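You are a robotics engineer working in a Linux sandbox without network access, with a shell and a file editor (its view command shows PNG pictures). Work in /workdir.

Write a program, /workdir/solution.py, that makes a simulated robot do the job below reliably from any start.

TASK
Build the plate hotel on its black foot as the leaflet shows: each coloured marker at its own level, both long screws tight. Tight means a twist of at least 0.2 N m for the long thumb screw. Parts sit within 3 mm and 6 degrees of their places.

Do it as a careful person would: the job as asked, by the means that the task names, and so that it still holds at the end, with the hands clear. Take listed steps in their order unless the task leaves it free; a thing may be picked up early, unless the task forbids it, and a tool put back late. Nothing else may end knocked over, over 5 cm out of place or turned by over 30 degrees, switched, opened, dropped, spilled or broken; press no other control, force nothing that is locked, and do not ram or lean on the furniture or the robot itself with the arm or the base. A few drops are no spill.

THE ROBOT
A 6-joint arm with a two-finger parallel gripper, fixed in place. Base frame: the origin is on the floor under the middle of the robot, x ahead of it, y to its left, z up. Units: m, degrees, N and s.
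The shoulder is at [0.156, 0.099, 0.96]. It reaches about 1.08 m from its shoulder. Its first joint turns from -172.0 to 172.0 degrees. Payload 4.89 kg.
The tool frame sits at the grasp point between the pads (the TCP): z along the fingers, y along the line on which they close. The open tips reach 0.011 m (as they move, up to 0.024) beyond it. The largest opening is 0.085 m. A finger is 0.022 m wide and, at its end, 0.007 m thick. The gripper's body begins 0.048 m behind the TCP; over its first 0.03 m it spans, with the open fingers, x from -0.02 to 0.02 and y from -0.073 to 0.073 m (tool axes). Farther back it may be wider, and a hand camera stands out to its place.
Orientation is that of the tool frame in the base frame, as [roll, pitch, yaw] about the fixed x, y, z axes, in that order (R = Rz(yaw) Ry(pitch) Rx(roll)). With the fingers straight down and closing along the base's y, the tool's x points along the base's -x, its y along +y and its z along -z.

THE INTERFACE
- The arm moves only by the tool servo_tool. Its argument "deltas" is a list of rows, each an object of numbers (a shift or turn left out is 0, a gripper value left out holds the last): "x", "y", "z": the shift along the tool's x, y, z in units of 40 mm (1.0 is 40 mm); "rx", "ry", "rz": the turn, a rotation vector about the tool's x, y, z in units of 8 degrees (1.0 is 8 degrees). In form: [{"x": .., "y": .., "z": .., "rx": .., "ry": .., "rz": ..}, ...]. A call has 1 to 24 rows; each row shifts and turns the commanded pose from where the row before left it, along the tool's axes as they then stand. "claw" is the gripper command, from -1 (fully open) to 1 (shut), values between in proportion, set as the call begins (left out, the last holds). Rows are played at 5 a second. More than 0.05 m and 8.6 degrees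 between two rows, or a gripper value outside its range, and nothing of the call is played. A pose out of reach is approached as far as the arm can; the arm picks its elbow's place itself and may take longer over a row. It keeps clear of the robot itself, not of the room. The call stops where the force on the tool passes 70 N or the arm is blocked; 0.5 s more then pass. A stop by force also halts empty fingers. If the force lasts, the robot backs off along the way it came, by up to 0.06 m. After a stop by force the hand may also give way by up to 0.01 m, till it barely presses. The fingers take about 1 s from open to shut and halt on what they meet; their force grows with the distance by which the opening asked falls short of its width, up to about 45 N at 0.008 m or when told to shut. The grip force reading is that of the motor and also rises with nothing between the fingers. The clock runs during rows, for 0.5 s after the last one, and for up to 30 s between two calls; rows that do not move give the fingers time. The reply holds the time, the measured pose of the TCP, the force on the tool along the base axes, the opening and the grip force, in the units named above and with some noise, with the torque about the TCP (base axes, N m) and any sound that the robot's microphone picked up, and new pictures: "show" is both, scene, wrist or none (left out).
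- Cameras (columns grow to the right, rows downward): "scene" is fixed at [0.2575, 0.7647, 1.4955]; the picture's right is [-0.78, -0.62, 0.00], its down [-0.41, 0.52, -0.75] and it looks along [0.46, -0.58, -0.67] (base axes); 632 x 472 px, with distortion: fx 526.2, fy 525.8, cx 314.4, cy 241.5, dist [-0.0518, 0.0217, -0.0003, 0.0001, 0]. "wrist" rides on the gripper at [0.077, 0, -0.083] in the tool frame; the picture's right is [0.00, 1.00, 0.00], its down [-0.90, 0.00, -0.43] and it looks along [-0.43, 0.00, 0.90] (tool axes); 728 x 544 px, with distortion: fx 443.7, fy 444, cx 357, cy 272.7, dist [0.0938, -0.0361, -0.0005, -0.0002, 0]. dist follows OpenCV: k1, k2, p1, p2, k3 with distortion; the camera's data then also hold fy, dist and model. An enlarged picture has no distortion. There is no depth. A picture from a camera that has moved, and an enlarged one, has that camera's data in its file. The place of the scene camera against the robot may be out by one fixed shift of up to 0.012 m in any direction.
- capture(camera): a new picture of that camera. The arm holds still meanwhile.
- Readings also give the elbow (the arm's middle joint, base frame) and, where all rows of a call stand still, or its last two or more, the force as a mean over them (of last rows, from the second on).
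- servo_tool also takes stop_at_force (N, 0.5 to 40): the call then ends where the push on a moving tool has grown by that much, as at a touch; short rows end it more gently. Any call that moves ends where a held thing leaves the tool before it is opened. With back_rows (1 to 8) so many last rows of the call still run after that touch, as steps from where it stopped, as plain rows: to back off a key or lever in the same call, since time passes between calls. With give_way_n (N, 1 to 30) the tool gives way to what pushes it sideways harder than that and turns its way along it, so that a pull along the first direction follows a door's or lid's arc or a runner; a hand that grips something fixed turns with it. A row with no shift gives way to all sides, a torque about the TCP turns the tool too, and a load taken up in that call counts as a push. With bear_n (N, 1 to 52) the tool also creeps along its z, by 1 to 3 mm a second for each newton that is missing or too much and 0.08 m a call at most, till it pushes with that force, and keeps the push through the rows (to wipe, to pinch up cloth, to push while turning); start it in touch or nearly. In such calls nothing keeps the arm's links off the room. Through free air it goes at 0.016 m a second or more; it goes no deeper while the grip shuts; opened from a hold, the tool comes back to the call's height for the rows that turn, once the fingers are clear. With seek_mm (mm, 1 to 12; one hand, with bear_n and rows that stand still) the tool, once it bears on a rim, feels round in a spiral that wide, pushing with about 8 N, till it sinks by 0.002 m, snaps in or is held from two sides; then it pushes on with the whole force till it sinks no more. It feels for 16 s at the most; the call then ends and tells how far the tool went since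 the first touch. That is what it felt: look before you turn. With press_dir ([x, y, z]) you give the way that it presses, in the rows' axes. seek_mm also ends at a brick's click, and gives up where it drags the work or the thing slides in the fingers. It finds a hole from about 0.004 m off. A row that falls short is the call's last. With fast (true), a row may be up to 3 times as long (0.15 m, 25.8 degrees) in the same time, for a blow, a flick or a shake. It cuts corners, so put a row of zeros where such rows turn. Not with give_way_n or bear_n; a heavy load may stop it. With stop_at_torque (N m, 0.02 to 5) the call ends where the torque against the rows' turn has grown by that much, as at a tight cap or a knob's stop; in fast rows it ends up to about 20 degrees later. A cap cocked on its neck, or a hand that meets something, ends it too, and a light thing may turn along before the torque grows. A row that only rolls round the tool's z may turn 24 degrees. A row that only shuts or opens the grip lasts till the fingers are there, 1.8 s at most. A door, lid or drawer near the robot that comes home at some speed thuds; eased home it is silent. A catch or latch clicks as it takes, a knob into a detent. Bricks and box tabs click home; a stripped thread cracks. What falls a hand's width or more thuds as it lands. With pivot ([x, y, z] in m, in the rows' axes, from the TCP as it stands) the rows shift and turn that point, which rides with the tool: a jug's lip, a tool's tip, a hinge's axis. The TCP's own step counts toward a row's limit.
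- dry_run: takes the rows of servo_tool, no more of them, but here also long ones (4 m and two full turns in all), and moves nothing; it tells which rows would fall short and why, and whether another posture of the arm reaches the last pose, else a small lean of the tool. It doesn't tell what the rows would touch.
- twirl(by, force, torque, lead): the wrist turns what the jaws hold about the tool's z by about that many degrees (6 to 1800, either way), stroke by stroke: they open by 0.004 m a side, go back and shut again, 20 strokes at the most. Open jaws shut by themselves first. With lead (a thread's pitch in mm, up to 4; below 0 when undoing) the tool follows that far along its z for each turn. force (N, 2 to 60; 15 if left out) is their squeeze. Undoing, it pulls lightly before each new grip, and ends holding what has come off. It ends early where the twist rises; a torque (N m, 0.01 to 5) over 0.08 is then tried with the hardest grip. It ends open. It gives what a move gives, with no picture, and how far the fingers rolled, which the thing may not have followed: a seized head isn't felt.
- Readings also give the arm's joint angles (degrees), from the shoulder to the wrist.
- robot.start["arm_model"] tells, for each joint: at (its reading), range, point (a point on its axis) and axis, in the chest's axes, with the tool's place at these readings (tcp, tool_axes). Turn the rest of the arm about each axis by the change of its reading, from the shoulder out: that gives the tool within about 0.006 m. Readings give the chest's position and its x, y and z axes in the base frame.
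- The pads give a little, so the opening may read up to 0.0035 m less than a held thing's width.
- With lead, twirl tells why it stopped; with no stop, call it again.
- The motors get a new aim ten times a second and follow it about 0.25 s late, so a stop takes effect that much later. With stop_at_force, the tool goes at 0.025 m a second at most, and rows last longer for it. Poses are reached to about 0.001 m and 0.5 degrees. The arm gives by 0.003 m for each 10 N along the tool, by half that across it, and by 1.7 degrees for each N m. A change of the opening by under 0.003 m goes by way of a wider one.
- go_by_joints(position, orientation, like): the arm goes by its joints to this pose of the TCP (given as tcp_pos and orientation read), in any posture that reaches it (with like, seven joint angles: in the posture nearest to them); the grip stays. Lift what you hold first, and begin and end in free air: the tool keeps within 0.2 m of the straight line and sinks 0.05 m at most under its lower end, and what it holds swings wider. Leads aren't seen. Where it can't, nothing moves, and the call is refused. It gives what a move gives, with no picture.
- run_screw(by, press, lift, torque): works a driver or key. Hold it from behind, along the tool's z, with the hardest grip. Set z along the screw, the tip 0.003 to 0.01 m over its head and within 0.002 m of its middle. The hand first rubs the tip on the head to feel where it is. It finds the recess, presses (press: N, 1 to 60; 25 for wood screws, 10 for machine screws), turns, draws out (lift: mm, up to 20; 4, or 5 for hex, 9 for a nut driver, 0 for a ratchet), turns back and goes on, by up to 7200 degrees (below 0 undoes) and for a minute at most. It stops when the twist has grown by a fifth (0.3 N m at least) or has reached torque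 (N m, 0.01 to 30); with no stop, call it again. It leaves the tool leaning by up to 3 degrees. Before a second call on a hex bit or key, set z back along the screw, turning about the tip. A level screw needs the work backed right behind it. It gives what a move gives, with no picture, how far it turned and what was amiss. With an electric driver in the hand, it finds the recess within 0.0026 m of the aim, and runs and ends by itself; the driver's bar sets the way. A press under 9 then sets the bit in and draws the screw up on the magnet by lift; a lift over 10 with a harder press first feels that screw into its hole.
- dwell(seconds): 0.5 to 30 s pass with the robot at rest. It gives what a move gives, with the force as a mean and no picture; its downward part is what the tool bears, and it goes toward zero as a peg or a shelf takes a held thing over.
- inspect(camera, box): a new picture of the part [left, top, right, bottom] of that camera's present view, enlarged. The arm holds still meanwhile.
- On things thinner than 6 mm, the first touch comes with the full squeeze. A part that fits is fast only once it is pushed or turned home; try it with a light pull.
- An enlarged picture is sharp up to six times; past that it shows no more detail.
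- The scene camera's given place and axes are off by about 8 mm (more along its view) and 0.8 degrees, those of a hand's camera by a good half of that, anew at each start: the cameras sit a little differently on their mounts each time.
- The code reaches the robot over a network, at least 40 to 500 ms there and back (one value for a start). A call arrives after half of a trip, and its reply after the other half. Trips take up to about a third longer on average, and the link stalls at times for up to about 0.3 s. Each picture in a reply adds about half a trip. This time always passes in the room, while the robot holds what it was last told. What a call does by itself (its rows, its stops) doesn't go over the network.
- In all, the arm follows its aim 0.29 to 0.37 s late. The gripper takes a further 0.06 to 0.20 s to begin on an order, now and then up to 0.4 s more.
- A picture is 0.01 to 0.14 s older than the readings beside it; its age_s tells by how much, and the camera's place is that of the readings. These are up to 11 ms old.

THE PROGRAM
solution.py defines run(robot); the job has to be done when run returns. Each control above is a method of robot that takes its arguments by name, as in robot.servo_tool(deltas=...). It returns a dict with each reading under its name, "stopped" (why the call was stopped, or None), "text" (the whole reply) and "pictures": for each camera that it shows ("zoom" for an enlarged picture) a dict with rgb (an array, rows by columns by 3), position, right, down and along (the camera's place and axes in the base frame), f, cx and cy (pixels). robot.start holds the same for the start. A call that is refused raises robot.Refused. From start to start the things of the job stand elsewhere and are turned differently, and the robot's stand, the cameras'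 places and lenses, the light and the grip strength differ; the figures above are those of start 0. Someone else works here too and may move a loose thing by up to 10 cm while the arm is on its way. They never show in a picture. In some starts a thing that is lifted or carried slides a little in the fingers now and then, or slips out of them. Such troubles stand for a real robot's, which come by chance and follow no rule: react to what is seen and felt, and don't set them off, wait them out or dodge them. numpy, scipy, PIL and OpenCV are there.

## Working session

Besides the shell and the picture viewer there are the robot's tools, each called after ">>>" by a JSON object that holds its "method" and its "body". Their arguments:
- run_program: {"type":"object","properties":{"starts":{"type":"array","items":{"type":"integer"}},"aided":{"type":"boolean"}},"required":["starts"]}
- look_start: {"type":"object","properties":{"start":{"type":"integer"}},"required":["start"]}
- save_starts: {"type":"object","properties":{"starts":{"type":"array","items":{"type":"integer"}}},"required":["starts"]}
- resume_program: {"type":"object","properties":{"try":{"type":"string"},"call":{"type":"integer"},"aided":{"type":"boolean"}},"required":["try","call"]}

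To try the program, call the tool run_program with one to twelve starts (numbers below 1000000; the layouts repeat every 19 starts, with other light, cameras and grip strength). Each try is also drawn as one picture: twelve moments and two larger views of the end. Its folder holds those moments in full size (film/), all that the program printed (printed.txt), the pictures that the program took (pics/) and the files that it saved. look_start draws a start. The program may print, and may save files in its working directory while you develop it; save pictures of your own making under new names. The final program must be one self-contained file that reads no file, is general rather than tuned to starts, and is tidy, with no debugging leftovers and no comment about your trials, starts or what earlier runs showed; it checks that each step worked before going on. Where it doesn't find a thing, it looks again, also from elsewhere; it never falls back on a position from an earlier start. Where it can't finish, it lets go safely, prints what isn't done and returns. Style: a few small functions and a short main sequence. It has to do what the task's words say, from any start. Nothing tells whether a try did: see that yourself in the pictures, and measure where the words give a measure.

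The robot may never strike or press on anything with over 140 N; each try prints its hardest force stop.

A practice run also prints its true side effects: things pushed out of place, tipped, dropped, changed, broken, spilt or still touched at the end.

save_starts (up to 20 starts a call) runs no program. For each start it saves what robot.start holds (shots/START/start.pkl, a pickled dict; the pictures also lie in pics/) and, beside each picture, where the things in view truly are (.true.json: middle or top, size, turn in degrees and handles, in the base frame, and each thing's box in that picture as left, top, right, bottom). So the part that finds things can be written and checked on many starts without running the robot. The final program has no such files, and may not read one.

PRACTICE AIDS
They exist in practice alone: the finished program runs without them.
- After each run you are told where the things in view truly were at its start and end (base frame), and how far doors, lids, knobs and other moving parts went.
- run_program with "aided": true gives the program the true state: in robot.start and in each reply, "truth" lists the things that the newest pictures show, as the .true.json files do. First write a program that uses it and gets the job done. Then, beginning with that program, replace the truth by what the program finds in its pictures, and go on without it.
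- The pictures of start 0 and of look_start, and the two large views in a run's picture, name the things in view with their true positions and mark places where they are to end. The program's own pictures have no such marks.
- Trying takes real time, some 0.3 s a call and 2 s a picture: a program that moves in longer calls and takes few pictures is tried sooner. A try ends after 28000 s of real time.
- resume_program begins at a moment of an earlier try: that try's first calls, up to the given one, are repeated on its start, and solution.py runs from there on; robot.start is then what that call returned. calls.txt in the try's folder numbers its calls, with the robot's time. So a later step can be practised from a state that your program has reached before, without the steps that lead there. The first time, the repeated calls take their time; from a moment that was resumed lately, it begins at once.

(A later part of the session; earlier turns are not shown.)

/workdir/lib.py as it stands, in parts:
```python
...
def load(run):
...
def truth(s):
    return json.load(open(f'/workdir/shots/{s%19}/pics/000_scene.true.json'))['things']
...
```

```bash
cd /workdir && cat src/3_vision.py src/4_cell.py
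```

```text
# ---------------------------------------------------------------- seeing

FLAT = (8, 8, 0.3, 0.1, 0.1, 8)  # freedoms of a fit: for a thing whose height and tilt are known,
ROUGH = (10, 10, 4, 0.5, 0.5, 10)  # and for one that is seen before calibration


class View:
    """A picture of the hand camera. All views share the camera's mount, which calibration refines."""

    mount = pose(77, 0, -83, ry=-25.5) @ pose(rz=90)

    def __init__(self, picture, tool, opening):
        self.tool, self.tones = tool, {}
        lens = np.array([[picture["f"], 0, picture["cx"]], [0, picture["fy"], picture["cy"]], [0, 0, 1]])
        self.lens = lens * (1.05, 1.05, 1)
        rgb = cv2.undistort(picture["rgb"], lens, np.array(picture["dist"]), None, self.lens).astype(np.float32) + 1
        grey = rgb.mean(2, keepdims=True)
        self.rgb = rgb / np.median((rgb / grey).reshape(-1, 3), 0) / np.median(grey)
        fingers = self.draw([moved(tool, body) for body in hand(round(opening)).bodies[:6]])
        self.clear = cv2.erode(1 - fingers, np.ones((15, 15)), borderValue=0)

    @property
    def eye(self):
        return (self.tool @ self.mount)[:3, 3]

    def project(self, points):
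        rays = moved(inv(self.tool @ self.mount), points) @ self.lens.T
        return np.clip(rays[..., :2] / np.maximum(rays[..., 2:], 1), -3000, 3000)

    def ray(self, pixel):
        direction = (self.tool @ self.mount)[:3, :3] @ inv(self.lens) @ np.r_[pixel, 1]
        return direction / norm(direction)

    def centre(self, height, pixel=(364, 250)):
        """The point at a height that a pixel shows."""
        ray = self.ray(pixel)
        return self.eye + ray * (height - self.eye[2]) / ray[2]

    def draw(self, bodies):
        return paint([self.project(body) for body in bodies], self.rgb.shape[:2])

    def shows(self, points):
        return sample(self.clear, self.project(points), 0) > 0

    def tone(self, name):
        """How white, how dark or how much of a hue each pixel is."""
        if name not in self.tones:
            red, green, blue = self.rgb.transpose(2, 0, 1)
            if name in HUES:
                chroma = (red - green) / 2 ** 0.5 + 1j * (red + green - 2 * blue) / 6 ** 0.5
                chroma = chroma * np.exp(-1j * np.radians(HUES[name]))
                image = np.maximum(chroma.real - 2 * abs(chroma.imag), 0)
            else:
                image = np.log(red + green + blue + 1.2) * (1 if name == "white" else -1)
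            self.tones[name] = cv2.GaussianBlur(image.astype(np.float32), (0, 0), 0.7)
        return self.tones[name]


def paint(polygons, size):
    mask = np.zeros(size, np.uint8)
    for corners in polygons:
        cv2.fillConvexPoly(mask, cv2.convexHull(np.round(corners * 16).astype(np.int32)), 1, shift=4)
    return mask


def sample(image, pixels, order=1):
    return map_coordinates(image, [pixels[..., 1], pixels[..., 0]], order=order)


def outline(shape, where, view, hiding=()):
    """Points of a shape's visible outline, and for each the way in the picture in which its tone fades."""
    cover = view.draw([moved(where, body) for body in shape.seen])
    free = view.clear & (1 - view.draw(hiding))
    points, normals = [], []
    for bodies, sign, outer in ((shape.seen, 1, True), (shape.spots, -1, False), (shape.pits, 1, False)):
        for body in bodies:
            pixels = view.project(moved(where, body))
            first = cv2.convexHull(pixels.astype(np.float32), returnPoints=False).ravel()
            second = np.roll(first, -1)
            sides = pixels[second] - pixels[first]
            lengths = norm(sides, axis=1) + 1e-9
            run = np.r_[0, np.cumsum(lengths)]
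            steps = np.interp(np.arange(1, run[-1], np.clip(run[-1] / 40, 2, 6)), run, np.arange(len(run)))
            side = steps.astype(int)
            along = body[first[side]] + (steps - side)[:, None] * (body[second[side]] - body[first[side]])
            outward = sign * sides[side][:, ::-1] * (1, -1) / lengths[side, None]
            pixels = view.project(moved(where, along))
            keep = sample(free, pixels, 0) > 0
            if outer:
                keep &= sample(cover, pixels + 2.5 * outward, 0) == 0
            points.append(along[keep])
            normals.append(outward[keep])
    return np.vstack(points), np.vstack(normals)


def edge_offsets(image, pixels, normals, reach):
    """How far along each normal the nearest clear fall of the image lies, and whether there is one."""
    steps = np.arange(-reach - 1, reach + 1.01, 0.25)
    profile = sample(image, pixels[:, None] + steps[:, None] * normals[:, None])
    fall = profile[:, :-6] - profile[:, 6:]
    peak = (fall[:, 1:-1] >= fall[:, :-2]) & (fall[:, 1:-1] >= fall[:, 2:]) & (fall[:, 1:-1] > 0.022)
    merit = peak * np.sqrt(np.abs(fall[:, 1:-1])) / (1 + (steps[4:-4] / reach) ** 2)
    return steps[4:-4][merit.argmax(1)], peak.any(1)


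def fit(shape, guess, views, freedom, reach=8, axes=None, calibrate=False, hiding=()):
    """Moves a shape until its outline lies on the edges in the views, looking up to reach pixels away.

    The freedom is the expected error along and about the axes (the base's, at the shape's middle,
    if left out). Returns the pose and the share of the outline that agrees with the pictures.
    """
    axes = pose(*moved(guess, shape.middle)) if axes is None else axes
    spread = np.r_[freedom, np.array([6, 6, 6, 0.5, 0.5, 0.5]) * calibrate] + 1e-4
    nudges = [nudge(step) for step in np.eye(6) * 0.01]
    where, total, agreed = guess, np.zeros(12), 0
    for span in np.geomspace(reach, 1.5, 6).round(0):
        slopes, misses, found = [], [], []
        for view in views:
            points, normals = outline(shape, where, view, hiding)
            pixels = view.project(moved(where, points))
            camera = view.tool @ view.mount
            trials = [axes @ n @ inv(axes) @ where for n in nudges]
            trials += [camera @ inv(n) @ inv(camera) @ where for n in nudges]
            slopes.append(np.stack([((view.project(moved(t, points)) - pixels) * normals).sum(1) for t in trials], 1))
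            miss, seen = edge_offsets(view.tone(shape.tone), pixels, normals, span)
            misses.append(miss)
            found.append(seen)
        slopes, misses, found = 100 * np.vstack(slopes), np.concatenate(misses), np.concatenate(found)
        if found.sum() < 12:
            return guess, 0.0
        step = np.zeros(12)
        for scale in np.geomspace(span, span / 4, 5):
            weighted = slopes.T * found / (1 + ((misses - slopes @ step) / scale) ** 2) / 4
            step = np.linalg.solve(weighted @ slopes + np.diag(spread ** -2), weighted @ misses - total / spread ** 2)
        where, total = axes @ nudge(step[:6]) @ inv(axes) @ where, total + step
        if calibrate:
            View.mount = View.mount @ nudge(step[6:])
        agreed = np.mean(found & (abs(misses - slopes @ step) < 1.2))
    return where, agreed


def refit(shape, guess, views, freedom=FLAT, axes=None):
    """The best fit near a guess. An upright marker's stem is left out, as it may be in a hole."""
    hiding = [moved(guess, rod(0, 0, (-12, 6), (-3, 6)))] if shape in MARKERS and guess[2, 2] > 0.9 else ()
    return best(fit(shape, guess, views, freedom, reach, axes, hiding=hiding) for reach in (8, 24))


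def best(results):
    """Of (pose, quality) pairs, the one that fits best."""
    return max(results, key=lambda result: result[1], default=(None, 0.0))


def contours(image, floor):
    """The blurred directions of an image's edges, much alike for weak and strong ones."""
    slope = np.dstack(np.gradient(image))
    return cv2.GaussianBlur((slope / (norm(slope, axis=2, keepdims=True) + floor)).astype(np.float32), (0, 0), 1.2)


def matches(shape, view, centre, radius):
    """Likely poses of a shape that stands upright near a point, best first, as (score, pose)."""
    cell, level = 2.5, centre[2] + np.vstack(shape.seen)[:, 2].mean()
    half = int(norm(np.ptp(shape.corners, axis=0)) / 2 / cell) + 8
    line = np.arange(-half - int(radius / cell), half + int(radius / cell) + 1) * cell
    grid = np.stack(np.meshgrid(centre[0] + line, centre[1] + line, level), -1)[:, :, 0]
    pixels = view.project(grid)
    edges = contours(sample(view.tone(shape.tone), pixels), 0.03)
    edges *= cv2.erode(sample(view.clear, pixels, 0), np.ones((5, 5)))[..., None]
    turns = [pose(*centre, rz=turn) @ pose(*-shape.middle[:2]) for turn in range(0, 360, 5)]
    scores = []
    for where in turns:
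        flat = [view.eye + (body - view.eye) * (level - view.eye[2]) / (body[:, 2:] - view.eye[2])
                for body in (moved(where, body) for body in [*shape.seen, *shape.spots])]
        flat = [(body[:, :2] - centre[:2]) / cell + half for body in flat]
        size = (2 * half + 1,) * 2
        mask = paint(flat[:len(shape.seen)], size) > paint(flat[len(shape.seen):], size)
        template = contours(mask.astype(np.float32), 0.03)
        scores.append(cv2.matchTemplate(edges, template, cv2.TM_CCORR) / (template ** 2).sum())
    best, turn = np.max(scores, 0), np.argmax(scores, 0)
    peaks = np.argwhere((best == cv2.dilate(best, np.ones((9, 9)))) & (best > 0.2))
    hits = [(best[v, u], pose(line[half + u], line[half + v]) @ turns[turn[v, u]]) for v, u in peaks]
    return sorted(hits, key=lambda hit: -hit[0])


# ---------------------------------------------------------------- moving among the things

class Thing:
    def __init__(self, shape, where):
        self.shape, self.pose, self.placed = shape, where, False

    @property
    def middle(self):
        return moved(self.pose, self.shape.middle)

    def surface(self):
        return moved(self.pose, self.shape.surface())


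class Cell:
    """The arm, what it holds and what is known of the things on the bench."""

    def __init__(self, robot):
        self.arm, self.things, self.bench = Arm(robot), [], BENCH_HEIGHT
        self.foot = self.held = self.grasp = self.in_hand = None

    def all(self, shape):
        return [thing for thing in self.things if thing.shape is shape]

    def holding(self):
        return self.held is not None and abs(self.arm.opening - self.grasp.width) < 2.5

    def cloud(self, without=None):
        others = [thing for thing in self.things if thing is not self.held and thing is not without]
        return np.vstack([np.zeros((1, 3))] + [thing.surface() for thing in others])

    def gaps(self, shape, where, cloud):
        """Distances from a shape to the points near it; just -1 if it dips into the bench."""
        corners = moved(where, shape.corners)
        if corners[:, 2].min() < self.bench + 0.8:
            return np.array([-1.0])
        near = cloud[((cloud > corners.min(0) - 25) & (cloud < corners.max(0) + 25)).all(1)]
        return np.r_[shape.distance(moved(inv(where), near)), 25]

    def robot_gaps(self, tool, opening, cloud):
        """Distances from the hand and the arm to the points near them; just -1 for a pose out of reach."""
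        if not in_reach(tool):
            return np.array([-1.0])
        balls = link_balls(tool)
        tall = cloud[cloud[:, 2] > balls[:, 2].min() - 90]
        return np.r_[self.gaps(hand(round(opening)), tool, cloud), balls[:, 2].min() - self.bench - 65,
                     cdist(balls, tall).min(initial=90) - 65]

    def room(self, tool, opening, cloud):
        """The least room round the robot and what it holds."""
        gaps = self.robot_gaps(tool, opening, cloud)
        return min(gaps.min(), self.gaps(self.held.shape, tool @ self.in_hand, cloud).min() if self.held else 25)

    def travel(self, goal, opening=None):
        """Goes to a tool pose, over as low a way as leaves room all round."""
        cloud, width = self.cloud(), max(self.arm.opening, opening or 0)
        hanging = -moved(self.arm.aim @ self.in_hand, self.held.shape.corners)[:, 2].min() + self.arm.aim[2, 3] \
            if self.held else 25
        for height in self.bench + 55 + hanging + np.arange(0, 400, 25):
            start, end = (lifted(tool, height) for tool in (self.arm.aim, goal))
            across = sweep(start, end)
            if all(self.room(tool, width, cloud) > 16 for tool in across[:-1]):
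                break
        else:
            raise Trouble("there is no free way for the arm")
        path = [self.arm.aim] + sweep(posture(self.arm.aim), start) + across + sweep(end, posture(goal))
        if not self.arm.follow(eased(path), opening=opening):
            raise Trouble("the arm was stopped on its way")

    def snap(self):
        reply = self.arm.read(self.arm.robot.servo_tool(deltas=[{}], show="wrist"))
        return View(reply["pictures"]["wrist"], self.arm.at, self.arm.opening)

    def look(self, target, distance, unlike=(), pitches=(25, 10, -5), turns=range(0, 360, 30)):
        """Pictures a point from a free place, and from another side than the views that it is to be unlike."""
        cloud, options = self.cloud(), []
        others = cloud[norm(cloud - target, axis=1) > 30] - target
        for turn, pitch in product(turns, pitches):
            tool = pose(ry=pitch, rz=turn) @ DOWN
            camera = tool @ View.mount
            sight = camera[:3, :3] @ (0, -0.1, 0.995)
            tool[:3, 3] = target - distance * sight - camera[:3, 3]
            likeness = max([0.85] + [sight @ (target - view.eye) / norm(target - view.eye) for view in unlike])
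            if in_reach(tool):
                options.append((effort(self.arm.aim, tool) + (25 - pitch) / 15 + 100 * likeness, tool, sight))
        for _, tool, sight in sorted(options, key=lambda option: option[0]):
            depth = np.clip(-others @ sight, 0, distance)
            if self.room(tool, 85, cloud) > 20 and norm(others + depth[:, None] * sight, axis=1).min() > 10:
                self.travel(tool, None if self.held else 85)
                return self.snap()
        raise Trouble("there is no place to look from")
```

```bash
cd /workdir && cat src/5_finding.py
```

```text
# ---------------------------------------------------------------- finding the things

STOCK = {SHELF: 5, SPACER: 4, HEAD: 1}


def clashes(cell, shape, where):
    """Whether a shape there would take up the room of a known thing."""
    points = moved(where, shape.surface()[::7])
    return any(np.mean(t.shape.distance(moved(inv(t.pose), points)) < 3) > 0.3 for t in cell.things)


def spot(cell, shape, views, count, freedom):
    """Adds the upright things of a shape that the views show, until that many are known."""
    half_turn = pose(*shape.middle[:2], rz=180) @ pose(*-shape.middle[:2])
    hits = [(score, where, view) for view in views if len(cell.all(shape)) < count
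            for score, where in matches(shape, view, view.centre(cell.bench), 400)[:14]]
    doubtful = []
    for _, where, view in sorted(hits, key=lambda hit: -hit[0]):
        if len(cell.all(shape)) < count and not clashes(cell, shape, where):
            closer = matches(shape, view, np.r_[moved(where, shape.middle)[:2], cell.bench], 15)[:1]
            where, quality = best(fit(shape, guess @ turn, [view], freedom, 6)
                                  for _, guess in closer for turn in (np.eye(4), half_turn))
            if quality > 0.72 and view.shows(moved(where, np.vstack(shape.seen))).mean() > 0.8:
                if quality < 0.88:
                    doubtful.append((quality, where))
                elif not clashes(cell, shape, where):
                    cell.things.append(Thing(shape, where))
    for _, where in sorted(doubtful, key=lambda item: -item[0]):
        if len(cell.all(shape)) < count and not clashes(cell, shape, where):
            cell.things.append(Thing(shape, where))


def blobs(view, colour):
    """The middles and areas of the patches of a colour in a view."""
    mask = (view.tone(colour) > 0.13) & (view.clear > 0)
    _, _, stats, middles = cv2.connectedComponentsWithStats(mask.astype(np.uint8))
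    return [(middle, area) for middle, area in zip(middles[1:], stats[1:, 4]) if area > 25]


def marker_places(cell, colour, views):
    """Where the views show patches of a marker's colour and size, nearest to the foot first."""
    places = []
    for view in views:
        for middle, area in blobs(view, colour):
            place = view.centre(cell.bench + 14, middle)
            size = area * (norm(place - view.eye) / view.lens[0, 0]) ** 2
            if 90 < size < 560 and all(norm(place - other) > 30 for other in places):
                places.append(place)
    return sorted(places, key=lambda place: norm(place - cell.foot.middle))


def sockets(cell):
    """The poses of a marker in each hole of the rack."""
    return [rack.pose @ pose(x, 0, 16) for rack in cell.all(RACK) for x in range(-66, 67, 33)]


def marker_pose(cell, shape, place, views):
    """The pose and the fit of a marker that two or more views show near a place."""
    rays = {}
    for view in views:
        patches = [middle for middle, area in blobs(view, shape.tone) if area > 120 and view.shows(place[None])[0]]
        if patches:
            rays[view] = view.ray(min(patches, key=lambda middle: norm(middle - view.project(place))))
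    if min((a @ b for a, b in product(rays.values(), repeat=2)), default=1) > 0.92:
        return None, 0.0
    across = {view: np.eye(3) - np.outer(ray, ray) for view, ray in rays.items()}
    middle = np.linalg.solve(sum(across.values()), sum(a @ view.eye for view, a in across.items()))
    cloud, results = cell.cloud(), []
    for lean, turn in [(0, 0), (180, 0), *product((45, 90), range(0, 360, 45))]:
        where, quality = fit(shape, pose(*middle, ry=lean, rz=turn) @ pose(z=-6), list(rays), (4, 4, 4, 25, 25, 25), 6)
        axis = where[:3, 2]
        lean, turn = np.degrees([np.arccos(np.clip(axis[2], -1, 1)), np.arctan2(axis[1], axis[0])])
        lean = lean if 12 < lean % 90 < 78 else 90 * round(lean / 90)
        where = pose(*moved(where, (0, 0, 6)), ry=lean, rz=turn) @ pose(z=-6)
        over_bench = moved(where, shape.corners)[:, 2].min() - cell.bench
        where = raised(where, -over_bench) if -3 < over_bench < 1 else where
        resting = abs(over_bench) < 3 or (over_bench > 0 and cell.gaps(shape, where, cloud).min() < 3)
        results.append((where, quality - 0.3 * (not resting)))
    for socket in sockets(cell):
        if norm(moved(socket, (0, 0, 7.5)) - middle) < 6:
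            where, quality = refit(shape, socket, list(rays))
            results.append((where, quality + 0.15))
    return best(results)


def find_marker(cell, shape, far, close):
    """Adds a marker, taking close views of it where those at hand do not do."""
    for place in marker_places(cell, shape.tone, far + close)[:3]:
        where, quality = marker_pose(cell, shape, place, close)
        fresh = []
        while quality < 0.8 and len(fresh) < 3:
            fresh.append(cell.look(place, 220, fresh, pitches=(-5, -20, 10)))
            where, quality = best([(where, quality), marker_pose(cell, shape, place, fresh)])
        close += fresh
        if quality > 0.6:
            cell.things.append(Thing(shape, where))
            return


def find_foot(cell):
    """Finds the foot, and with it the fixed things before and behind it."""
    views = []
    for x, y in ((720, -40), (650, 200), (650, -280), (800, -40), (550, -40)):
        views.append(cell.look(np.array([x, y, cell.bench]), 620, views[3:]))
        spot(cell, FOOT, views[-1:], 1, ROUGH)
        if cell.all(FOOT):
            cell.foot = cell.all(FOOT)[0]
            cell.things.append(Thing(LEAFLET, cell.foot.pose))
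            return views
    raise Trouble("the foot was not found")


def overview(cell, shift=0, pitches=(25, 10, -5)):
    """Pictures of the whole bench from high up."""
    places = [moved(cell.foot.pose, (x + shift, 0, 0)) for x in (470, 170, -130, -420)]
    places.sort(key=lambda place: place[1], reverse=cell.arm.at[1, 3] > cell.foot.pose[1, 3])
    return [cell.look(place, 620, pitches=pitches) for place in places]


def calibrate(cell, far):
    """Fits the camera's mount and the foot to views from all round; returns the close ones."""
    close = [cell.look(moved(cell.foot.pose, (0, -20, 16)), 290, turns=(turn, turn - 15, turn + 15), pitches=pitches)
             for turn, pitches in ((-90, (0, 15)), (0, (-15, 0)), (90, (0, 15)), (140, (25, 10)))]
    views = close + [view for view in far if view.shows(cell.foot.middle[None])[0]]
    where, quality = fit(FOOT, cell.foot.pose, views, (10, 10, 5, 0, 0, 3), 24, calibrate=True)
    where, quality = fit(FOOT, pose(*where[:3, 3], rz=heading(where)), views, (1, 1, 1, 0, 0, 1), 3, calibrate=True)
    if quality < 0.7:
        raise Trouble("the views of the foot do not agree")
    cell.foot.pose, cell.bench = where, where[2, 3]
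    cell.things[:2] = cell.foot, Thing(LEAFLET, where)
    return close


def find_rack(cell, views):
    """Adds the markers' rack, which stands before the foot."""
    place = moved(cell.foot.pose, (0, -120, 0))
    hits = [hit for view in views if view.shows(place[None])[0] for hit in matches(RACK, view, place, 130)]
    for _, guess in sorted(hits, key=lambda hit: -hit[0])[:1]:
        where, quality = refit(RACK, guess, views)
        if quality > 0.5:
            cell.things.append(Thing(RACK, where))


def find_stand(cell, views, freedom):
    """Adds the screw stand, and takes both of its holes to hold a screw."""
    if not cell.all(STAND):
        spot(cell, STAND, views, 1, freedom)
        cell.things += [Thing(SCREW, stand.pose @ pose(x, 0, 185)) for stand in cell.all(STAND) for x in (-30, 30)]


def is_there(cell, shape, where):
    """Whether two close views show a shape at a pose."""
    target, views = moved(where, np.vstack(shape.seen).mean(0)), []
    for _ in range(2):
        views.append(cell.look(target, 300, views))
    found, quality = refit(shape, where, views, (2, 2, 2, 0.5, 0.5, 2))
    print("   is_there", shape.name, offset(where, found), round(quality, 2))  # DEV
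    return quality > 0.5 and apart(found, where) < 8


def survey(cell, far=None, close=None):
    """Finds all loose things anew; looks from other places while any is missing."""
    far, close = far or overview(cell), close or []
    cell.things = [thing for thing in cell.things if thing.placed or thing.shape in (FOOT, LEAFLET)]
    for shift, pitches in ((0, None), (130, (-5, 10)), (-100, (40, 25))):
        views = overview(cell, shift, pitches) if pitches else far
        find_stand(cell, views, FLAT)
        for shape, count in STOCK.items():
            spot(cell, shape, views, count, FLAT)
        if not cell.all(RACK):
            find_rack(cell, views + close)
        for shape in MARKERS:
            if not cell.all(shape):
                find_marker(cell, shape, views, close)
        missing = [shape.name for shape, count in [*STOCK.items(), (STAND, 1), *product(MARKERS, [1])]
                   if len(cell.all(shape)) < count]
        print("   survey: missing", missing)  # DEV
        if not missing:
            return
```

```bash
cd /workdir && cat src/6_handling.py src/7_job.py
```

```text
# ---------------------------------------------------------------- taking and placing

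HOVER = 45


def crowding(cell, tool, opening, cloud):
    """A cost for how near the robot comes to things on its way down to a tool pose."""
    cost = 0
    for height in (0, 20, HOVER):
        gaps = cell.robot_gaps(raised(tool, height), opening, cloud)
        if gaps.min() < 0.8:
            return np.inf
        cost = max(cost, np.exp(-gaps / 2).sum())
    return cost


def can_take(cell, shape, where, choices, cloud):
    return any(crowding(cell, where @ spin @ grasp.pose, grasp.opening, cloud) < 25
               for grasp in choices if grasp.opening - grasp.width > 8 for spin in shape.spins)


def release_height(cell, goal, grasp):
    """How far short of a goal the hand must let go, so that the fingertips touch nothing."""
    seat = goal[2, 3] if goal[2, 2] > 0.9 else cell.bench
    return max(0, seat + 1.2 - moved(goal @ grasp.pose, hand(grasp.width).bodies[0])[:, 2].min())


def plan(cell, thing, choices, goals):
    """The best free way to bring a thing to one of the goals, as (its pose, grasp, goal), or None."""
    here, there, known = cell.cloud(), cell.cloud(thing), {}
    least, way = 60, None
    for grasp, spin in product(sorted(choices, key=lambda grasp: grasp.cost), thing.shape.spins):
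        start = thing.pose @ spin @ grasp.pose
        cost = grasp.cost + effort(cell.arm.aim, start) / 4
        cost += crowding(cell, start, grasp.opening, here) if cost < least else 0
        for goal in goals if cost < least else ():
            short = release_height(cell, goal, grasp)
            end = raised(goal, short) @ grasp.pose
            total = cost + short / 2 + effort(start, end) / 4
            if total < least and short < 6:
                key = (grasp.opening, *end.round(2).ravel())
                if key not in known:
                    known[key] = crowding(cell, end, grasp.opening, there)
                if total + known[key] < least:
                    least, way = total + known[key], (thing.pose @ spin, grasp, goal)
    return way


def confirm(cell, thing, freedom=FLAT, axes=None):
    """Refines a thing's pose with a picture from where the hand is."""
    where, quality = refit(thing.shape, thing.pose, [cell.snap()], freedom, axes)
    print("   confirm", thing.shape.name, offset(thing.pose, where), round(quality, 2))  # DEV
    if quality < 0.45 or apart(where, thing.pose) > 10:
        raise Trouble(f"the {thing.shape.name} is not where it should be")
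    thing.pose = where


def pick(cell, thing, grasp):
    """Takes a thing and lifts it clear of what it stood on or in."""
    arm, in_stand = cell.arm, thing.shape is SCREW and thing.pose[2, 2] > 0.9
    cell.travel(raised(thing.pose @ grasp.pose, HOVER), grasp.opening)
    if in_stand:
        confirm(cell, thing, (0.5, 0.5, 0.5, 2, 2, 0), thing.pose @ pose(z=-158))
    else:
        confirm(cell, thing)
    tool = thing.pose @ grasp.pose
    arm.settle(raised(tool, 28))
    arm.follow([tool], 5, stop_at_force=5)
    if apart(arm.at, tool) < 3:
        x, _, z = offset(arm.at, tool)[:3]
        cell.held, cell.grasp, cell.in_hand = thing, grasp, pose(x, 0, z) @ inv(grasp.pose)
        arm.grip(0)
        print("   gripped", offset(tool, arm.at), arm.opening)  # DEV
        if cell.holding():
            out = thing.pose @ pose(z=55) @ grasp.pose if in_stand else raised(tool, 25)
            if not arm.follow([out], 5, stop_at_force=15):
                raise Trouble(f"the {thing.shape.name} did not come up")
            return
    release(cell, grasp.opening)
    raise Trouble(f"the fingers did not get round the {thing.shape.name}")


def hold_view(cell):
    """A picture of the held thing, and upright axes between the pads with y across them."""
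    view = cell.snap()
    if not cell.holding():
        raise Trouble(f"the {cell.held.shape.name} has left the fingers")
    return view, pose(*moved(view.tool, (0, 0, 15)), rz=np.degrees(np.arctan2(-view.tool[0, 1], view.tool[1, 1])))


def check_hold(cell):
    """Measures how the held thing lies in the fingers."""
    (view, pads), where, quality = hold_view(cell), None, 0
    for x, z in ((0, 0), (0, -4), (0, -8), (-4, -2), (4, -2)):
        if quality < 0.75:
            guess = pads @ pose(x, 0, z) @ inv(pads) @ view.tool @ cell.in_hand
            where, quality = best([(where, quality), fit(cell.held.shape, guess, [view], (1, 0.6, 4, 1, 4, 1), 12, pads)])
    print("   hold", offset(pads, where @ inv(view.tool @ cell.in_hand) @ pads), round(quality, 2))  # DEV
    if quality > 0.5:
        cell.in_hand = inv(view.tool) @ where


def release(cell, opening):
    cell.arm.grip(opening)
    cell.held = None
    cell.arm.follow([raised(cell.arm.aim, HOVER)], 12)


def put(cell, goal):
    """Lowers the held thing onto its goal until it is felt to sit, and lets go."""
    arm, thing = cell.arm, cell.held
    above = 25 if thing.shape is SHELF else 14
    short = release_height(cell, goal, cell.grasp)
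    cell.travel(raised(goal, above + 10) @ inv(cell.in_hand))
    for _ in range(4):
        check_hold(cell)
        tool = goal @ inv(cell.in_hand)
        arm.settle(raised(tool, above))
        arm.follow([raised(tool, short or -3)], 3, stop_at_force=6)
        print("   put", thing.shape.name, (arm.at @ cell.in_hand)[:3, 3] - goal[:3, 3], round(short, 1))  # DEV
        if cell.holding() and arm.at[2, 3] - tool[2, 3] > short + 2.5:
            arm.feel()
            print("   felt", (arm.at @ cell.in_hand)[:3, 3] - goal[:3, 3])  # DEV
        if arm.at[2, 3] - tool[2, 3] < short + 2.5:
            thing.pose = goal
            release(cell, cell.grasp.opening)
            return confirm(cell, thing)
        arm.follow([raised(arm.at, tool[2, 3] + above + 10 - arm.at[2, 3])], 8)
    raise Trouble(f"the {thing.shape.name} would not go down")


def carry(cell, thing, choices, goals):
    """Brings a thing to one of the goals. False if there is no free way."""
    way = plan(cell, thing, choices, goals)
    if way:
        thing.pose, grasp, goal = way
        print(f"[{len(LOG.log)}] t={LOG.log[-1].get('t')} carry", thing.shape.name, p6(thing.pose), "to", p6(goal), "cost", round(grasp.cost, 1), posture(thing.pose @ grasp.pose)[3:])  # DEV
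        pick(cell, thing, grasp)
        (insert if thing.shape is SCREW else put)(cell, goal)
    return bool(way)


# ---------------------------------------------------------------- making awkward things ready

def seat(cell, level, upper=False):
    """The pose of a level's shelf, or of the block on it."""
    return cell.foot.pose @ pose(z=16 + 36 * level + 14 * upper)


def tower(cell):
    """Points on the finished tower."""
    return np.vstack([moved(seat(cell, level, shape is SPACER), shape.surface()[::2])
                      for level in range(5) for shape in (SHELF, SPACER)])


def free_places(cell, thing, stance, choices, cloud):
    """Poses on the bench near a thing, in that stance and clear of all else, from which it could be taken."""
    shape = thing.shape
    spots = [cell.foot.pose @ pose(x, y) for x, y in product(range(-400, 521, 40), range(-160, 161, 40))]
    for spot_, turn in product(sorted(spots, key=lambda s: apart(s, thing.pose)), range(0, 360, 45)):
        where = spot_ @ pose(rz=turn) @ stance
        if cell.gaps(shape, raised(where, 1), cloud).min() > 18 and can_take(cell, shape, where, choices, cloud):
            yield where


def make_ready(cell, thing):
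    """Moves a thing that the finished tower, its stance or its distance would keep from being taken."""
    shape, ghost = thing.shape, tower(cell)
    for _ in range(3):
        cloud = np.vstack([cell.cloud(thing), ghost])
        if (thing.pose[2, 2] > 0.7 and cell.gaps(shape, raised(thing.pose, 5), ghost).min() > 15
                and can_take(cell, shape, thing.pose, shape.grasps, cloud)):
            return
        choices = shape.grasps + shape.makeshift
        if shape in MARKERS:
            holes = [hole @ spin for hole in sockets(cell) for spin in shape.spins
                     if all(apart(hole, other.pose) > 18 for other in cell.things if other.shape in MARKERS)]
            if carry(cell, thing, choices, holes):
                return
            slanting = [grasp for grasp in shape.makeshift if grasp.pose[2, 2] < -0.6]
            lying = islice(free_places(cell, thing, pose(z=7.5, ry=90), slanting, cell.cloud(thing)), 40)
            goals = [where @ pose(rz=spin) for where in lying for spin in (0, 180)]
        else:
            goals = list(islice(free_places(cell, thing, np.eye(4), shape.grasps[:2], cloud), 40))
        if not carry(cell, thing, choices, goals):
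            return


# ---------------------------------------------------------------- the screws

THREAD = 6  # how far a screw that rests on its thread stands above its seat


def check_tip(cell, head):
    """Measures where the held screw's tip hangs over the head block; returns how far the block seems shifted."""
    view, pads = hold_view(cell)
    swings = [pads @ pose(ry=swing) @ inv(pads) @ view.tool @ cell.in_hand for swing in (0, -1.5, 1.5, -3, 3)]
    where, quality = best(fit(TIP, guess, [view], (0, 0, 0, 1, 1, 0), 8, pads) for guess in swings)
    print("   tip", offset(view.tool @ cell.in_hand @ pose(z=-180), where @ pose(z=-180)), round(quality, 2))  # DEV
    if quality > 0.5:
        cell.in_hand = inv(view.tool) @ where
    hiding = [moved(screw, body) for screw in [where] + [other.pose for other in cell.all(SCREW) if other.placed]
              for body in (KNOB * 1.15, rod(0, 0, (-183, 4), (0, 4)))]
    seen, quality = fit(HEAD, head.pose, [view], (1, 1, 0, 0, 0, 0), 5, hiding=hiding)
    print("   head", offset(head.pose, seen), round(quality, 2))  # DEV
    return seen @ inv(head.pose) if quality > 0.6 else np.eye(4)


def insert(cell, goal):
    """Lowers the held screw through the stack onto its thread, and lets go."""
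    arm, screw, head = cell.arm, cell.held, cell.all(HEAD)[0]
    over_middle = pose(*(head.middle - goal[:3, 3])[:2], 200 - THREAD) @ goal
    cell.travel(over_middle @ inv(cell.in_hand))
    for x, y in ((0, 0), (0, 0), (1.5, 0), (-1.5, 0), (0, 1.5), (0, -1.5), (3, 0), (-3, 0)):
        tool = check_tip(cell, head) @ goal @ pose(x, y) @ inv(cell.in_hand)
        arm.follow([raised(tool, 196 - THREAD)], 10)
        arm.settle(raised(tool, 188 - THREAD))
        arm.follow([raised(tool, -5)], 5, stop_at_force=4)
        print("   inserted", arm.at[:3, 3] - tool[:3, 3])  # DEV
        if arm.at[2, 3] - tool[2, 3] < 11:
            screw.pose = goal
            release(cell, cell.grasp.opening)
            return confirm(cell, screw, (2, 2, 1, 0, 0, 0))
        if not arm.follow([raised(tool, 200 - THREAD)], 5, stop_at_force=15):
            break
        arm.follow([over_middle @ inv(cell.in_hand)], 10)
    raise Trouble("the screw would not go in")


def tighten(cell, hole):
    """Turns the screw in a hole down from above, until it takes the full twist and goes no further."""
    arm = cell.arm
    tool = pose(*moved(hole, (0, 0, THREAD + 4 + tip_reach(26)))) @ DOWN
    cell.travel(raised(tool, HOVER), 40)
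    arm.settle(raised(tool, 25))
    arm.follow([tool], 5, stop_at_force=5)
    for _ in range(8):
        reply = arm.read(arm.robot.twirl(by=1800, lead=0.8, torque=0.35))
        print("   twirl", reply["fingers rolled"], reply["strokes"], arm.at[:3, 3] - tool[:3, 3], reply["stopped"])  # DEV
        if reply["stopped"] and reply["fingers rolled"] < 90:
            break
    arm.aim = arm.at
    arm.follow([raised(arm.at, HOVER)], 12)
    w, q = refit(SCREW, hole, [cell.snap()], (0.3, 0.3, 4, 0, 0, 0)); print("   knob", offset(hole, w), round(q, 2))  # DEV


# ---------------------------------------------------------------- the job

def let_go(cell):
    """Frees the hand after a trouble: what is still held goes back to where it was taken from."""
    arm = cell.arm
    if cell.holding():
        tool = cell.held.pose @ inv(cell.in_hand)
        try:
            cell.travel(raised(tool, 55))
        except Trouble:
            tool = raised(arm.at, cell.bench - arm.at[2, 3])
        arm.follow([tool], 5, stop_at_force=6)
        if cell.holding():
            arm.grip(cell.grasp.opening)
    if cell.held:
        cell.held = None
        arm.follow([raised(arm.at, HOVER)], 12)


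def recover(cell, shape, goal):
    """Takes stock after a trouble. Returns the thing at the goal, if one has got there all the same."""
    let_go(cell)
    survey(cell)
    if shape is SCREW:
        cell.things = [thing for thing in cell.things
                       if thing.shape is not SCREW or thing.placed or is_there(cell, SCREW, thing.pose)]
    loose = [thing for thing in cell.all(shape) if apart(thing.pose, goal) > 10]
    if len(loose) < {**STOCK, SCREW: 2}.get(shape, 1) and is_there(cell, shape, goal):
        cell.things = [thing for thing in cell.things if thing.shape is not shape] + loose + [Thing(shape, goal)]
        return cell.things[-1]


def fetch(cell, shape, goal):
    """Brings the nearest loose thing of a shape to a goal, and returns it."""
    for thing in [thing for thing in cell.things if thing.shape in (*STOCK, *MARKERS) and not thing.placed]:
        make_ready(cell, thing)
    for thing in sorted(cell.all(shape), key=lambda thing: apart(thing.pose, goal)):
        if not thing.placed and carry(cell, thing, shape.grasps, [goal @ spin for spin in shape.spins]):
            return thing
    raise Trouble(f"no {shape.name} was found that can be taken")


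def install(cell, shape, goal):
    """Puts a thing of a shape in its place in the hotel; after a trouble, looks round and tries again."""
    for attempt in range(8):
        try:
            thing = (attempt and recover(cell, shape, goal)) or fetch(cell, shape, goal)
            thing.placed = True
            return thing
        except Trouble as trouble:
            print(f"Looking again: {trouble}.")
    raise Trouble(f"a {shape.name} could not be put in its place")


def get_bearings(cell):
    far = find_foot(cell) + overview(cell)
    find_stand(cell, far, ROUGH)
    survey(cell, far[-4:], calibrate(cell, far))
    for t in cell.things: print("  ", t.shape.name, p6(t.pose))  # DEV


def build(cell):
    get_bearings(cell)
    for level, marker in enumerate(MARKERS):
        shelf = install(cell, SHELF, seat(cell, level))
        install(cell, marker, shelf.pose @ pose(-36, -37, 14))
        block = install(cell, SPACER if level < 4 else HEAD, seat(cell, level, upper=True))
    for x in (-27, 27):
        hole = block.pose @ pose(x, 7, 14)
        install(cell, SCREW, raised(hole, THREAD))
        tighten(cell, hole)


def run(robot):
    cell = Cell(robot)
    try:
        build(cell)
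        print("The plate hotel is built.")
    except (Trouble, robot.Refused) as trouble:
        let_go(cell)
        print(f"The plate hotel is not finished: {trouble}.")
```

```bash
cd /workdir && cat build.sh devtail.py lib.py pr.sh; cat t3.py; ls runs
```

```text
#!/bin/bash
cd /workdir; cat src/[0-9]_*.py $1 devtail.py $2 > solution.py; python3 -c "import ast;ast.parse(open('/workdir/solution.py').read())"; python3 -m pyflakes solution.py 2>/dev/null


# ======== development logging (not part of the final program)
import pickle as _pickle, time as _time, traceback as _tb
np.set_printoptions(precision=1, suppress=True, linewidth=170)
def p6(T): return np.r_[T[:3,3],Rotation.from_matrix(T[:3,:3]).as_euler('xyz',degrees=True)]
_CELL=[]
_init=Cell.__init__
def _i(s,r): _init(s,r); _CELL.append(s)
Cell.__init__=_i
def _state():
    if not _CELL: return None
    c=_CELL[-1]
    return dict(things=[(t.shape.name,t.pose.copy(),t.placed,t is c.held) for t in c.things],bench=c.bench,in_hand=c.in_hand,grasp=c.grasp and tuple(c.grasp))
class _Logged:
    def __init__(s, robot):
        s._r, s.start, s.Refused, s.log, s.notes = robot, robot.start, robot.Refused, [], []
    def __getattr__(s, name):
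        def call(**kw):
            r = getattr(s._r, name)(**kw)
            e = {k: v for k, v in r.items() if k != 'pictures'}
            e['pics'] = {c: {k: v for k, v in p.items() if k != 'rgb'} for c, p in (r.get('pictures') or {}).items()}
            e.update(call=name, kw=kw, mount=View.mount.copy(), state=_state()); s.log.append(e)
            st=r.get('stopped')
            if st and name!='twirl' and 'changed by as much' not in st and 'it sank' not in st: print(f'   [{len(s.log)}] t={r.get("t")} STOP:', st.split(';')[0], r.get('tcp_pos'))
            return r
        return call
def resume_from(run, call):
    """Patches the program to go on from a logged state."""
    global get_bearings, install
    e=_pickle.load(open(f'/workdir/runs/{run}/log.pkl','rb'))[call-1]
    shapes={s.name:s for s in [FOOT,SHELF,SPACER,HEAD,SCREW,RACK,STAND,LEAFLET,*MARKERS]}
    def get_bearings(c):
        View.mount=e['mount']; st=e['state']; c.bench=st['bench']; c.in_hand=st['in_hand']; c.grasp=st['grasp'] and Grasp(*st['grasp'])
        for n,T,p,h in st['things']:
            t=Thing(shapes[n],T); t.placed=p; c.things.append(t)
            if h: c.held=t
        c.foot=c.all(FOOT)[0]; c.snap()
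    _install=install
    def install(c,shape,goal):
        for t in c.all(shape):
            if t.placed and apart(t.pose,goal)<10: return t
        return _install(c,shape,goal)
_run = run
def run(robot):
    global LOG
    LOG = _Logged(robot); t0 = _time.time()
    try: _run(LOG)
    except Exception: print(_tb.format_exc())
    finally:
        _pickle.dump(LOG.log, open('log.pkl', 'wb')); print('calls', len(LOG.log), 'sim', LOG.log[-1].get('t'), 'real', round(_time.time() - t0), 'cpu', round(_time.process_time()))
import glob,pickle,json,sys,time
exec(''.join(open(f).read() for f in sorted(glob.glob('/workdir/src/[0-9]_*.py'))))
np.set_printoptions(precision=1,suppress=True,linewidth=170)
def p6(T): return np.r_[T[:3,3],Rotation.from_matrix(T[:3,:3]).as_euler('xyz',degrees=True)]
def tool_of(r): return pose(*1000*np.array(r['tcp_pos']),*r['orientation'])
def show(view,items,k=1):
    im=np.clip(view.rgb[:,:,::-1]*130,0,255).astype(np.uint8).copy()
    im[view.clear==0]//=2
    im=cv2.resize(im,None,fx=k,fy=k,interpolation=cv2.INTER_CUBIC)
    for shape,T,*txt in items:
        P,N=outline(shape,T,view); uv=view.project(moved(T,P))
        if not len(P): continue
        m,f=edge_offsets(view.tone(shape.tone),uv,N,2)
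        for p,ok in zip((uv+.5)*k-.5,f&(abs(m)<1.2)): cv2.circle(im,tuple(p.round().astype(int).tolist()),k//2,(0,255,0) if ok else (0,0,255),-1)
        if txt: cv2.putText(im,str(txt[0]),tuple((uv.mean(0)*k).astype(int).tolist()),0,0.45,(0,255,255),1)
    return im
def tile(ims,cols,name='/workdir/v/m.png'):
    h,w=max(i.shape[0] for i in ims),max(i.shape[1] for i in ims)
    ims=[cv2.copyMakeBorder(i,0,h-i.shape[0],0,w-i.shape[1],cv2.BORDER_CONSTANT) for i in ims]
    ims+=[ims[0]*0]*(-len(ims)%cols)
    cv2.imwrite(name,np.vstack([np.hstack(ims[i:i+cols]) for i in range(0,len(ims),cols)]))
MOUNT0=View.mount.copy()
def load(run):
    run=glob.glob(f'/workdir/runs/{run}')[0]
    log=pickle.load(open(run+'/log.pkl','rb')); files=sorted(glob.glob(run+'/pics/*_wrist.png'))[1:]
    es=[(i+1,e) for i,e in enumerate(log) if 'wrist' in e['pics']]
    assert len(es)==len(files),(len(es),len(files))
    View.mount=log[-1]['mount']
    def mk(i):
        n,e=es[i]; v=View(dict(e['pics']['wrist'],rgb=cv2.imread(files[i])[:,:,::-1]),tool_of(e),1000*e['opening']); v.n=n; v.e=e; return v
    return log,es,mk
def truth(s):
    return json.load(open(f'/workdir/shots/{s%19}/pics/000_scene.true.json'))['things']
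class FakeRobot:
    start=dict(tcp_pos=[.5,0,1.15],orientation=[180,0,180],opening=.085)

SHAPES={s.name:s for s in [FOOT,SHELF,SPACER,HEAD,SCREW,RACK,STAND,LEAFLET,*MARKERS]}
def cell_at(log,n):
    e=log[n-1]; st=e['state']; View.mount=e['mount']; c=Cell(FakeRobot); c.arm.read(e); c.arm.aim=c.arm.at
    c.bench=st['bench']; c.in_hand=st['in_hand']; c.grasp=st['grasp'] and Grasp(*st['grasp'])
    for nm,T,p,h in st['things']:
        t=Thing(SHAPES[nm],T); t.placed=p; c.things.append(t)
        if h: c.held=t
    c.foot=c.all(FOOT)[0]
    return c
def getlog(run): return pickle.load(open(glob.glob(f'/workdir/runs/{run}')[0]+'/log.pkl','rb'))
def first_carry(run):
    import re
    return int(re.search(r'^\[(\d+)\] t=',open(glob.glob(f'/workdir/runs/{run}')[0]+'/printed.txt').read(),re.M).group(1))+1
#!/bin/bash
grep -v -E '^(t:|tcp_pos|orientation|ft_force|mean force|wrist_torque|opening|finger_force|joint angles|elbow|chest|strokes)' /workdir/runs/$1/printed.txt | grep -v 'changed by as much as was asked' | cut -c1-170 | sed 's/  */ /g'
from lib import *
log,es,mk=load('017_start205')
ims=[]
for i,(n,e) in enumerate(es):
    if n>360 and 25<1000*e['opening']<29:
        v=mk(i); c=cell_at(log,n+1); W=v.tool@c.in_hand
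        p=v.project(moved(W,[(0,0,-180)]))[0].astype(int); k=3
        ims.append(show(v,[(TIP,W)],k)[(p[1]-70)*k:(p[1]+40)*k,(p[0]-50)*k:(p[0]+50)*k])
        print(n,p6(W),moved(W,(0,0,-180)))
for n in range(364,384):
    e=log[n-1]; c=cell_at(log,n); print(n,e['t'],len(e['kw']['deltas']),p6(tool_of(e)),moved(tool_of(e)@c.in_hand,(0,0,-180)),e['ft_force'],e['joint angles'],(e['stopped'] or '')[:20])
tile(ims,5)
002_start0
003_start0
004_start0
005_start9
006_start0
007_start0
008_start1
009_start1
010_start0
012_start0
012_start1
012_start2
013_start0
013_start1
013_start2
014_start0
014_start1
014_start2
014_start3
014_start4
014_start5
014_start6
014_start7
014_start8
014_start9
015_start5
015_start8
016_start5
017_start190
017_start191
017_start192
017_start193
017_start196
017_start197
017_start199
017_start200
017_start201
017_start202
017_start205
017_start207
```

View /workdir/start0/pics/000_scene.png

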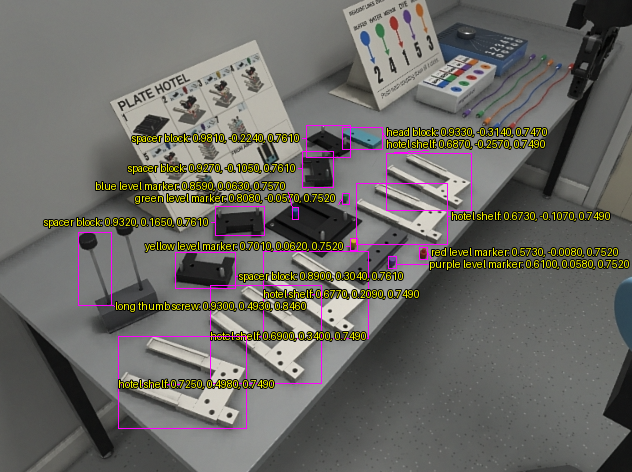

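```bash
cd /workdir && ls shots runs/017_start191 runs/017_start191/film; python3 -c "
from lib import *
for s in range(19):
    try: T=truth(s)
    except Exception as e: print(s,'none'); continue
    print(s, [ (t['name'][:14], [round(1000*x) for x in t.get('middle',t.get('top'))]) for t in T if 'marker' in t['name']])
" | cut -c1-330; python3 -c "
import json;print(json.dumps(json.load(open('/workdir/shots/0/pics/000_scene.true.json'))['things'][3]))"
```

```text
runs/017_start191:
calls.txt
film
film.png
log.pkl
pics
printed.txt
solution.py

runs/017_start191/film:
00_0s.png
01_24s.png
02_55s.png
03_106s.png
04_139s.png
05_177s.png
06_213s.png
07_276s.png
08_363s.png
09_491s.png
10_585s.png
11_761s.png

shots:
0
1
10
100
1000
11
12
13
14
15
16
17
18
19
2
20
3
38
39
4
4321
5
57
6
7
8
9
{"name": "yellow level marker", "centre": [0.701, 0.062, 0.752], "size": [0.015, 0.015, 0.025], "yaw": -20.0, "tilt": 0, "foot_top_z": [0.74, 0.765], "box": [350, 238, 357, 250]}Traceback (most recent call last):
  File "<string>", line 6, in <module>
    print(s, [ (t['name'][:14], [round(1000*x) for x in t.get('middle',t.get('top'))]) for t in T if 'marker' in t['name']])
                                                        ~~~~~^^^^^^^^^^^^^^^^^^^^^^^
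TypeError: 'NoneType' object is not iterable
```

```bash
cd /workdir && python3 -c "
from lib import *
for s in range(19):
    T=truth(s)
    print(s, '; '.join('%s %s t%s y%s'%(t['name'][:3], [round(1000*x) for x in t['centre']], t.get('tilt'),round(t.get('yaw',0))) for t in T if 'marker' in t['name']))
"
```

```text
0 red [573, -8, 752] t180 y-19; yel [701, 62, 752] t0 y-20; gre [808, -57, 752] t0 y114; blu [859, 63, 757] t0 y-141; pur [610, 58, 752] t0 y147
1 red [756, -74, 752] t0 y-115; yel [756, 20, 752] t0 y96; gre [625, -26, 752] t0 y107; blu [756, 35, 747] t90 y-96; pur [648, 75, 752] t0 y-136
2 red [653, -154, 748] t90 y59; yel [543, -62, 752] t0 y-1; gre [550, -128, 752] t0 y-120; blu [512, 15, 752] t0 y-19; pur [606, -51, 758] t0 y-90
3 red [591, -92, 752] t0 y-136; yel [826, 80, 752] t0 y-177; gre [690, -125, 752] t180 y-138; blu [585, -26, 752] t0 y70; pur [699, -102, 752] t0 y-128
4 red [841, -226, 752] t0 y30; yel [698, -50, 752] t0 y-7; gre [699, -97, 752] t0 y81; blu [567, -186, 752] t0 y-73; pur [582, 10, 752] t0 y96
5 red [690, -68, 752] t0 y-58; yel [562, 116, 752] t0 y-16; gre [728, -62, 752] t0 y-106; blu [588, -79, 752] t0 y-89; pur [589, -27, 752] t0 y-142
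6 red [436, -42, 752] t0 y124; yel [582, -49, 748] t96 y-92; gre [440, -167, 752] t0 y-153; blu [437, -82, 752] t0 y-167; pur [566, -95, 752] t0 y-114
7 red [488, -61, 752] t0 y-162; yel [599, 24, 752] t0 y-44; gre [608, -85, 752] t0 y18; blu [638, -28, 757] t0 y-18; pur [603, -16, 752] t0 y69
8 red [553, -69, 752] t0 y47; yel [515, 92, 752] t0 y114; gre [655, -175, 752] t0 y164; blu [510, -151, 752] t0 y80; pur [649, -106, 752] t0 y121
9 red [713, 23, 747] t90 y-89; yel [580, 112, 752] t0 y2; gre [750, -11, 757] t0 y-33; blu [704, 107, 748] t94 y89; pur [735, 40, 751] t38 y159
10 red [440, -91, 752] t0 y-73; yel [558, -3, 752] t0 y65; gre [555, -137, 752] t0 y-146; blu [433, -135, 752] t0 y123; pur [573, -43, 752] t0 y26
11 red [498, -31, 752] t0 y-60; yel [605, -29, 752] t0 y-42; gre [605, -164, 752] t0 y-24; blu [630, -67, 748] t96 y83; pur [503, -165, 752] t0 y-100
12 red [597, -108, 752] t0 y130; yel [679, 31, 752] t0 y176; gre [485, -120, 752] t0 y120; blu [606, -48, 752] t0 y79; pur [616, 31, 752] t0 y121
13 red [646, -44, 752] t0 y3; yel [668, 18, 752] t0 y-115; gre [754, -131, 752] t0 y42; blu [629, 31, 752] t0 y-48; pur [608, -26, 752] t0 y78
14 red [554, -38, 752] t0 y-56; yel [556, 44, 752] t0 y-139; gre [453, -72, 752] t0 y-171; blu [428, 10, 752] t0 y142; pur [419, -28, 752] t0 y10
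15 red [585, -191, 752] t0 y-85; yel [580, -71, 752] t0 y171; gre [600, -223, 752] t0 y-175; blu [577, -140, 752] t0 y33; pur [703, -143, 752] t0 y116
16 red [430, -74, 752] t0 y-67; yel [441, 52, 752] t0 y-32; gre [417, -235, 752] t0 y35; blu [553, 55, 752] t0 y53; pur [431, 15, 752] t0 y-50
17 red [589, 22, 747] t90 y-123; yel [631, 39, 748] t96 y-107; gre [629, -53, 752] t0 y41; blu [511, -61, 752] t0 y-75; pur [604, -1, 752] t0 y-165
18 red [577, -110, 752] t0 y-124; yel [577, 84, 752] t0 y-117; gre [686, -15, 752] t0 y-158; blu [586, -36, 752] t0 y-75; pur [573, 44, 752] t0 y90
```

```bash
cd /workdir && python3 -c "
import cv2,glob,numpy as np
ims=[]
for s in (191,196,199):
    f=sorted(glob.glob(f'runs/017_start{s}/film/*.png'))[-1]; im=cv2.imread(f); print(im.shape); ims.append(im)
cv2.imwrite('v/m.png',np.hstack(ims))
"; ./pr.sh 017_start191 | tail -32 | cut -c1-150
```

```text
(400, 640, 3)
(400, 640, 3)
(400, 640, 3)
 confirm shelf [-0.7 -0.5 -0.7 0.1 0. 0.2] 0.95
 gripped [-0. 0.2 0.1 0.1 -0.2 0.1] 43.9
 hold [ 0.1 -0.3 -0.2 -0.1 -0.1 0. ] 0.72
 put shelf [ 0.1 -0.2 -0.7] 0
 confirm shelf [-0.2 0.1 -0.5 0. 0. 0.1] 0.92
[98] t=250.9 carry red marker [ 756.4 -73. 748.8 0. 0. -140.2] to [ 783.1 36.1 768.6 -0. 0. -150. ] cost 2.0 [ -9.2 17.9 -117.7]
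 confirm red marker [ 1.3 0.5 -0. 0. -0. 0.8] 1.0
 gripped [ 0.4 0.3 -0.5 0.3 -0.3 -0.1] 14.9
 hold [ 0. -0.2 0. -0.1 -0.2 0. ] 1.0
 put red marker [ 0.5 -0.3 0.4] 0
 confirm red marker [-0.4 0.5 -0. -0. -0. 0.4] 0.97
[115] t=285.4 carry spacer [924.3 171.1 739.1 0. -0. 162.3] to [820. -0.1 769.1 -0. -0. -90. ] cost 0.0 [ 0. -0. -20.2]
 confirm spacer [-0.9 0.6 -0.6 0. -0. -0.3] 0.88
 gripped [ 0.2 -0.3 -0.7 -0. -0. -0.1] 43.9
 [124] t=310.6 STOP: stopped in row 20: the held thing left the tool [0.8393, 0.0232, 0.8434]
Looking again: the arm was stopped on its way.
 survey: missing ['spacer']
Looking again: there is no place to look from.
 survey: missing ['spacer']
Looking again: there is no place to look from.
 survey: missing ['spacer']
Looking again: there is no place to look from.
 survey: missing ['spacer']
Looking again: there is no place to look from.
 survey: missing ['spacer']
Looking again: there is no place to look from.
 survey: missing ['spacer']
Looking again: there is no place to look from.
 survey: missing ['spacer']
Looking again: there is no place to look from.
The plate hotel is not finished: a spacer could not be put in its place.
calls 236 sim 760.7 real 1262 cpu 269
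```

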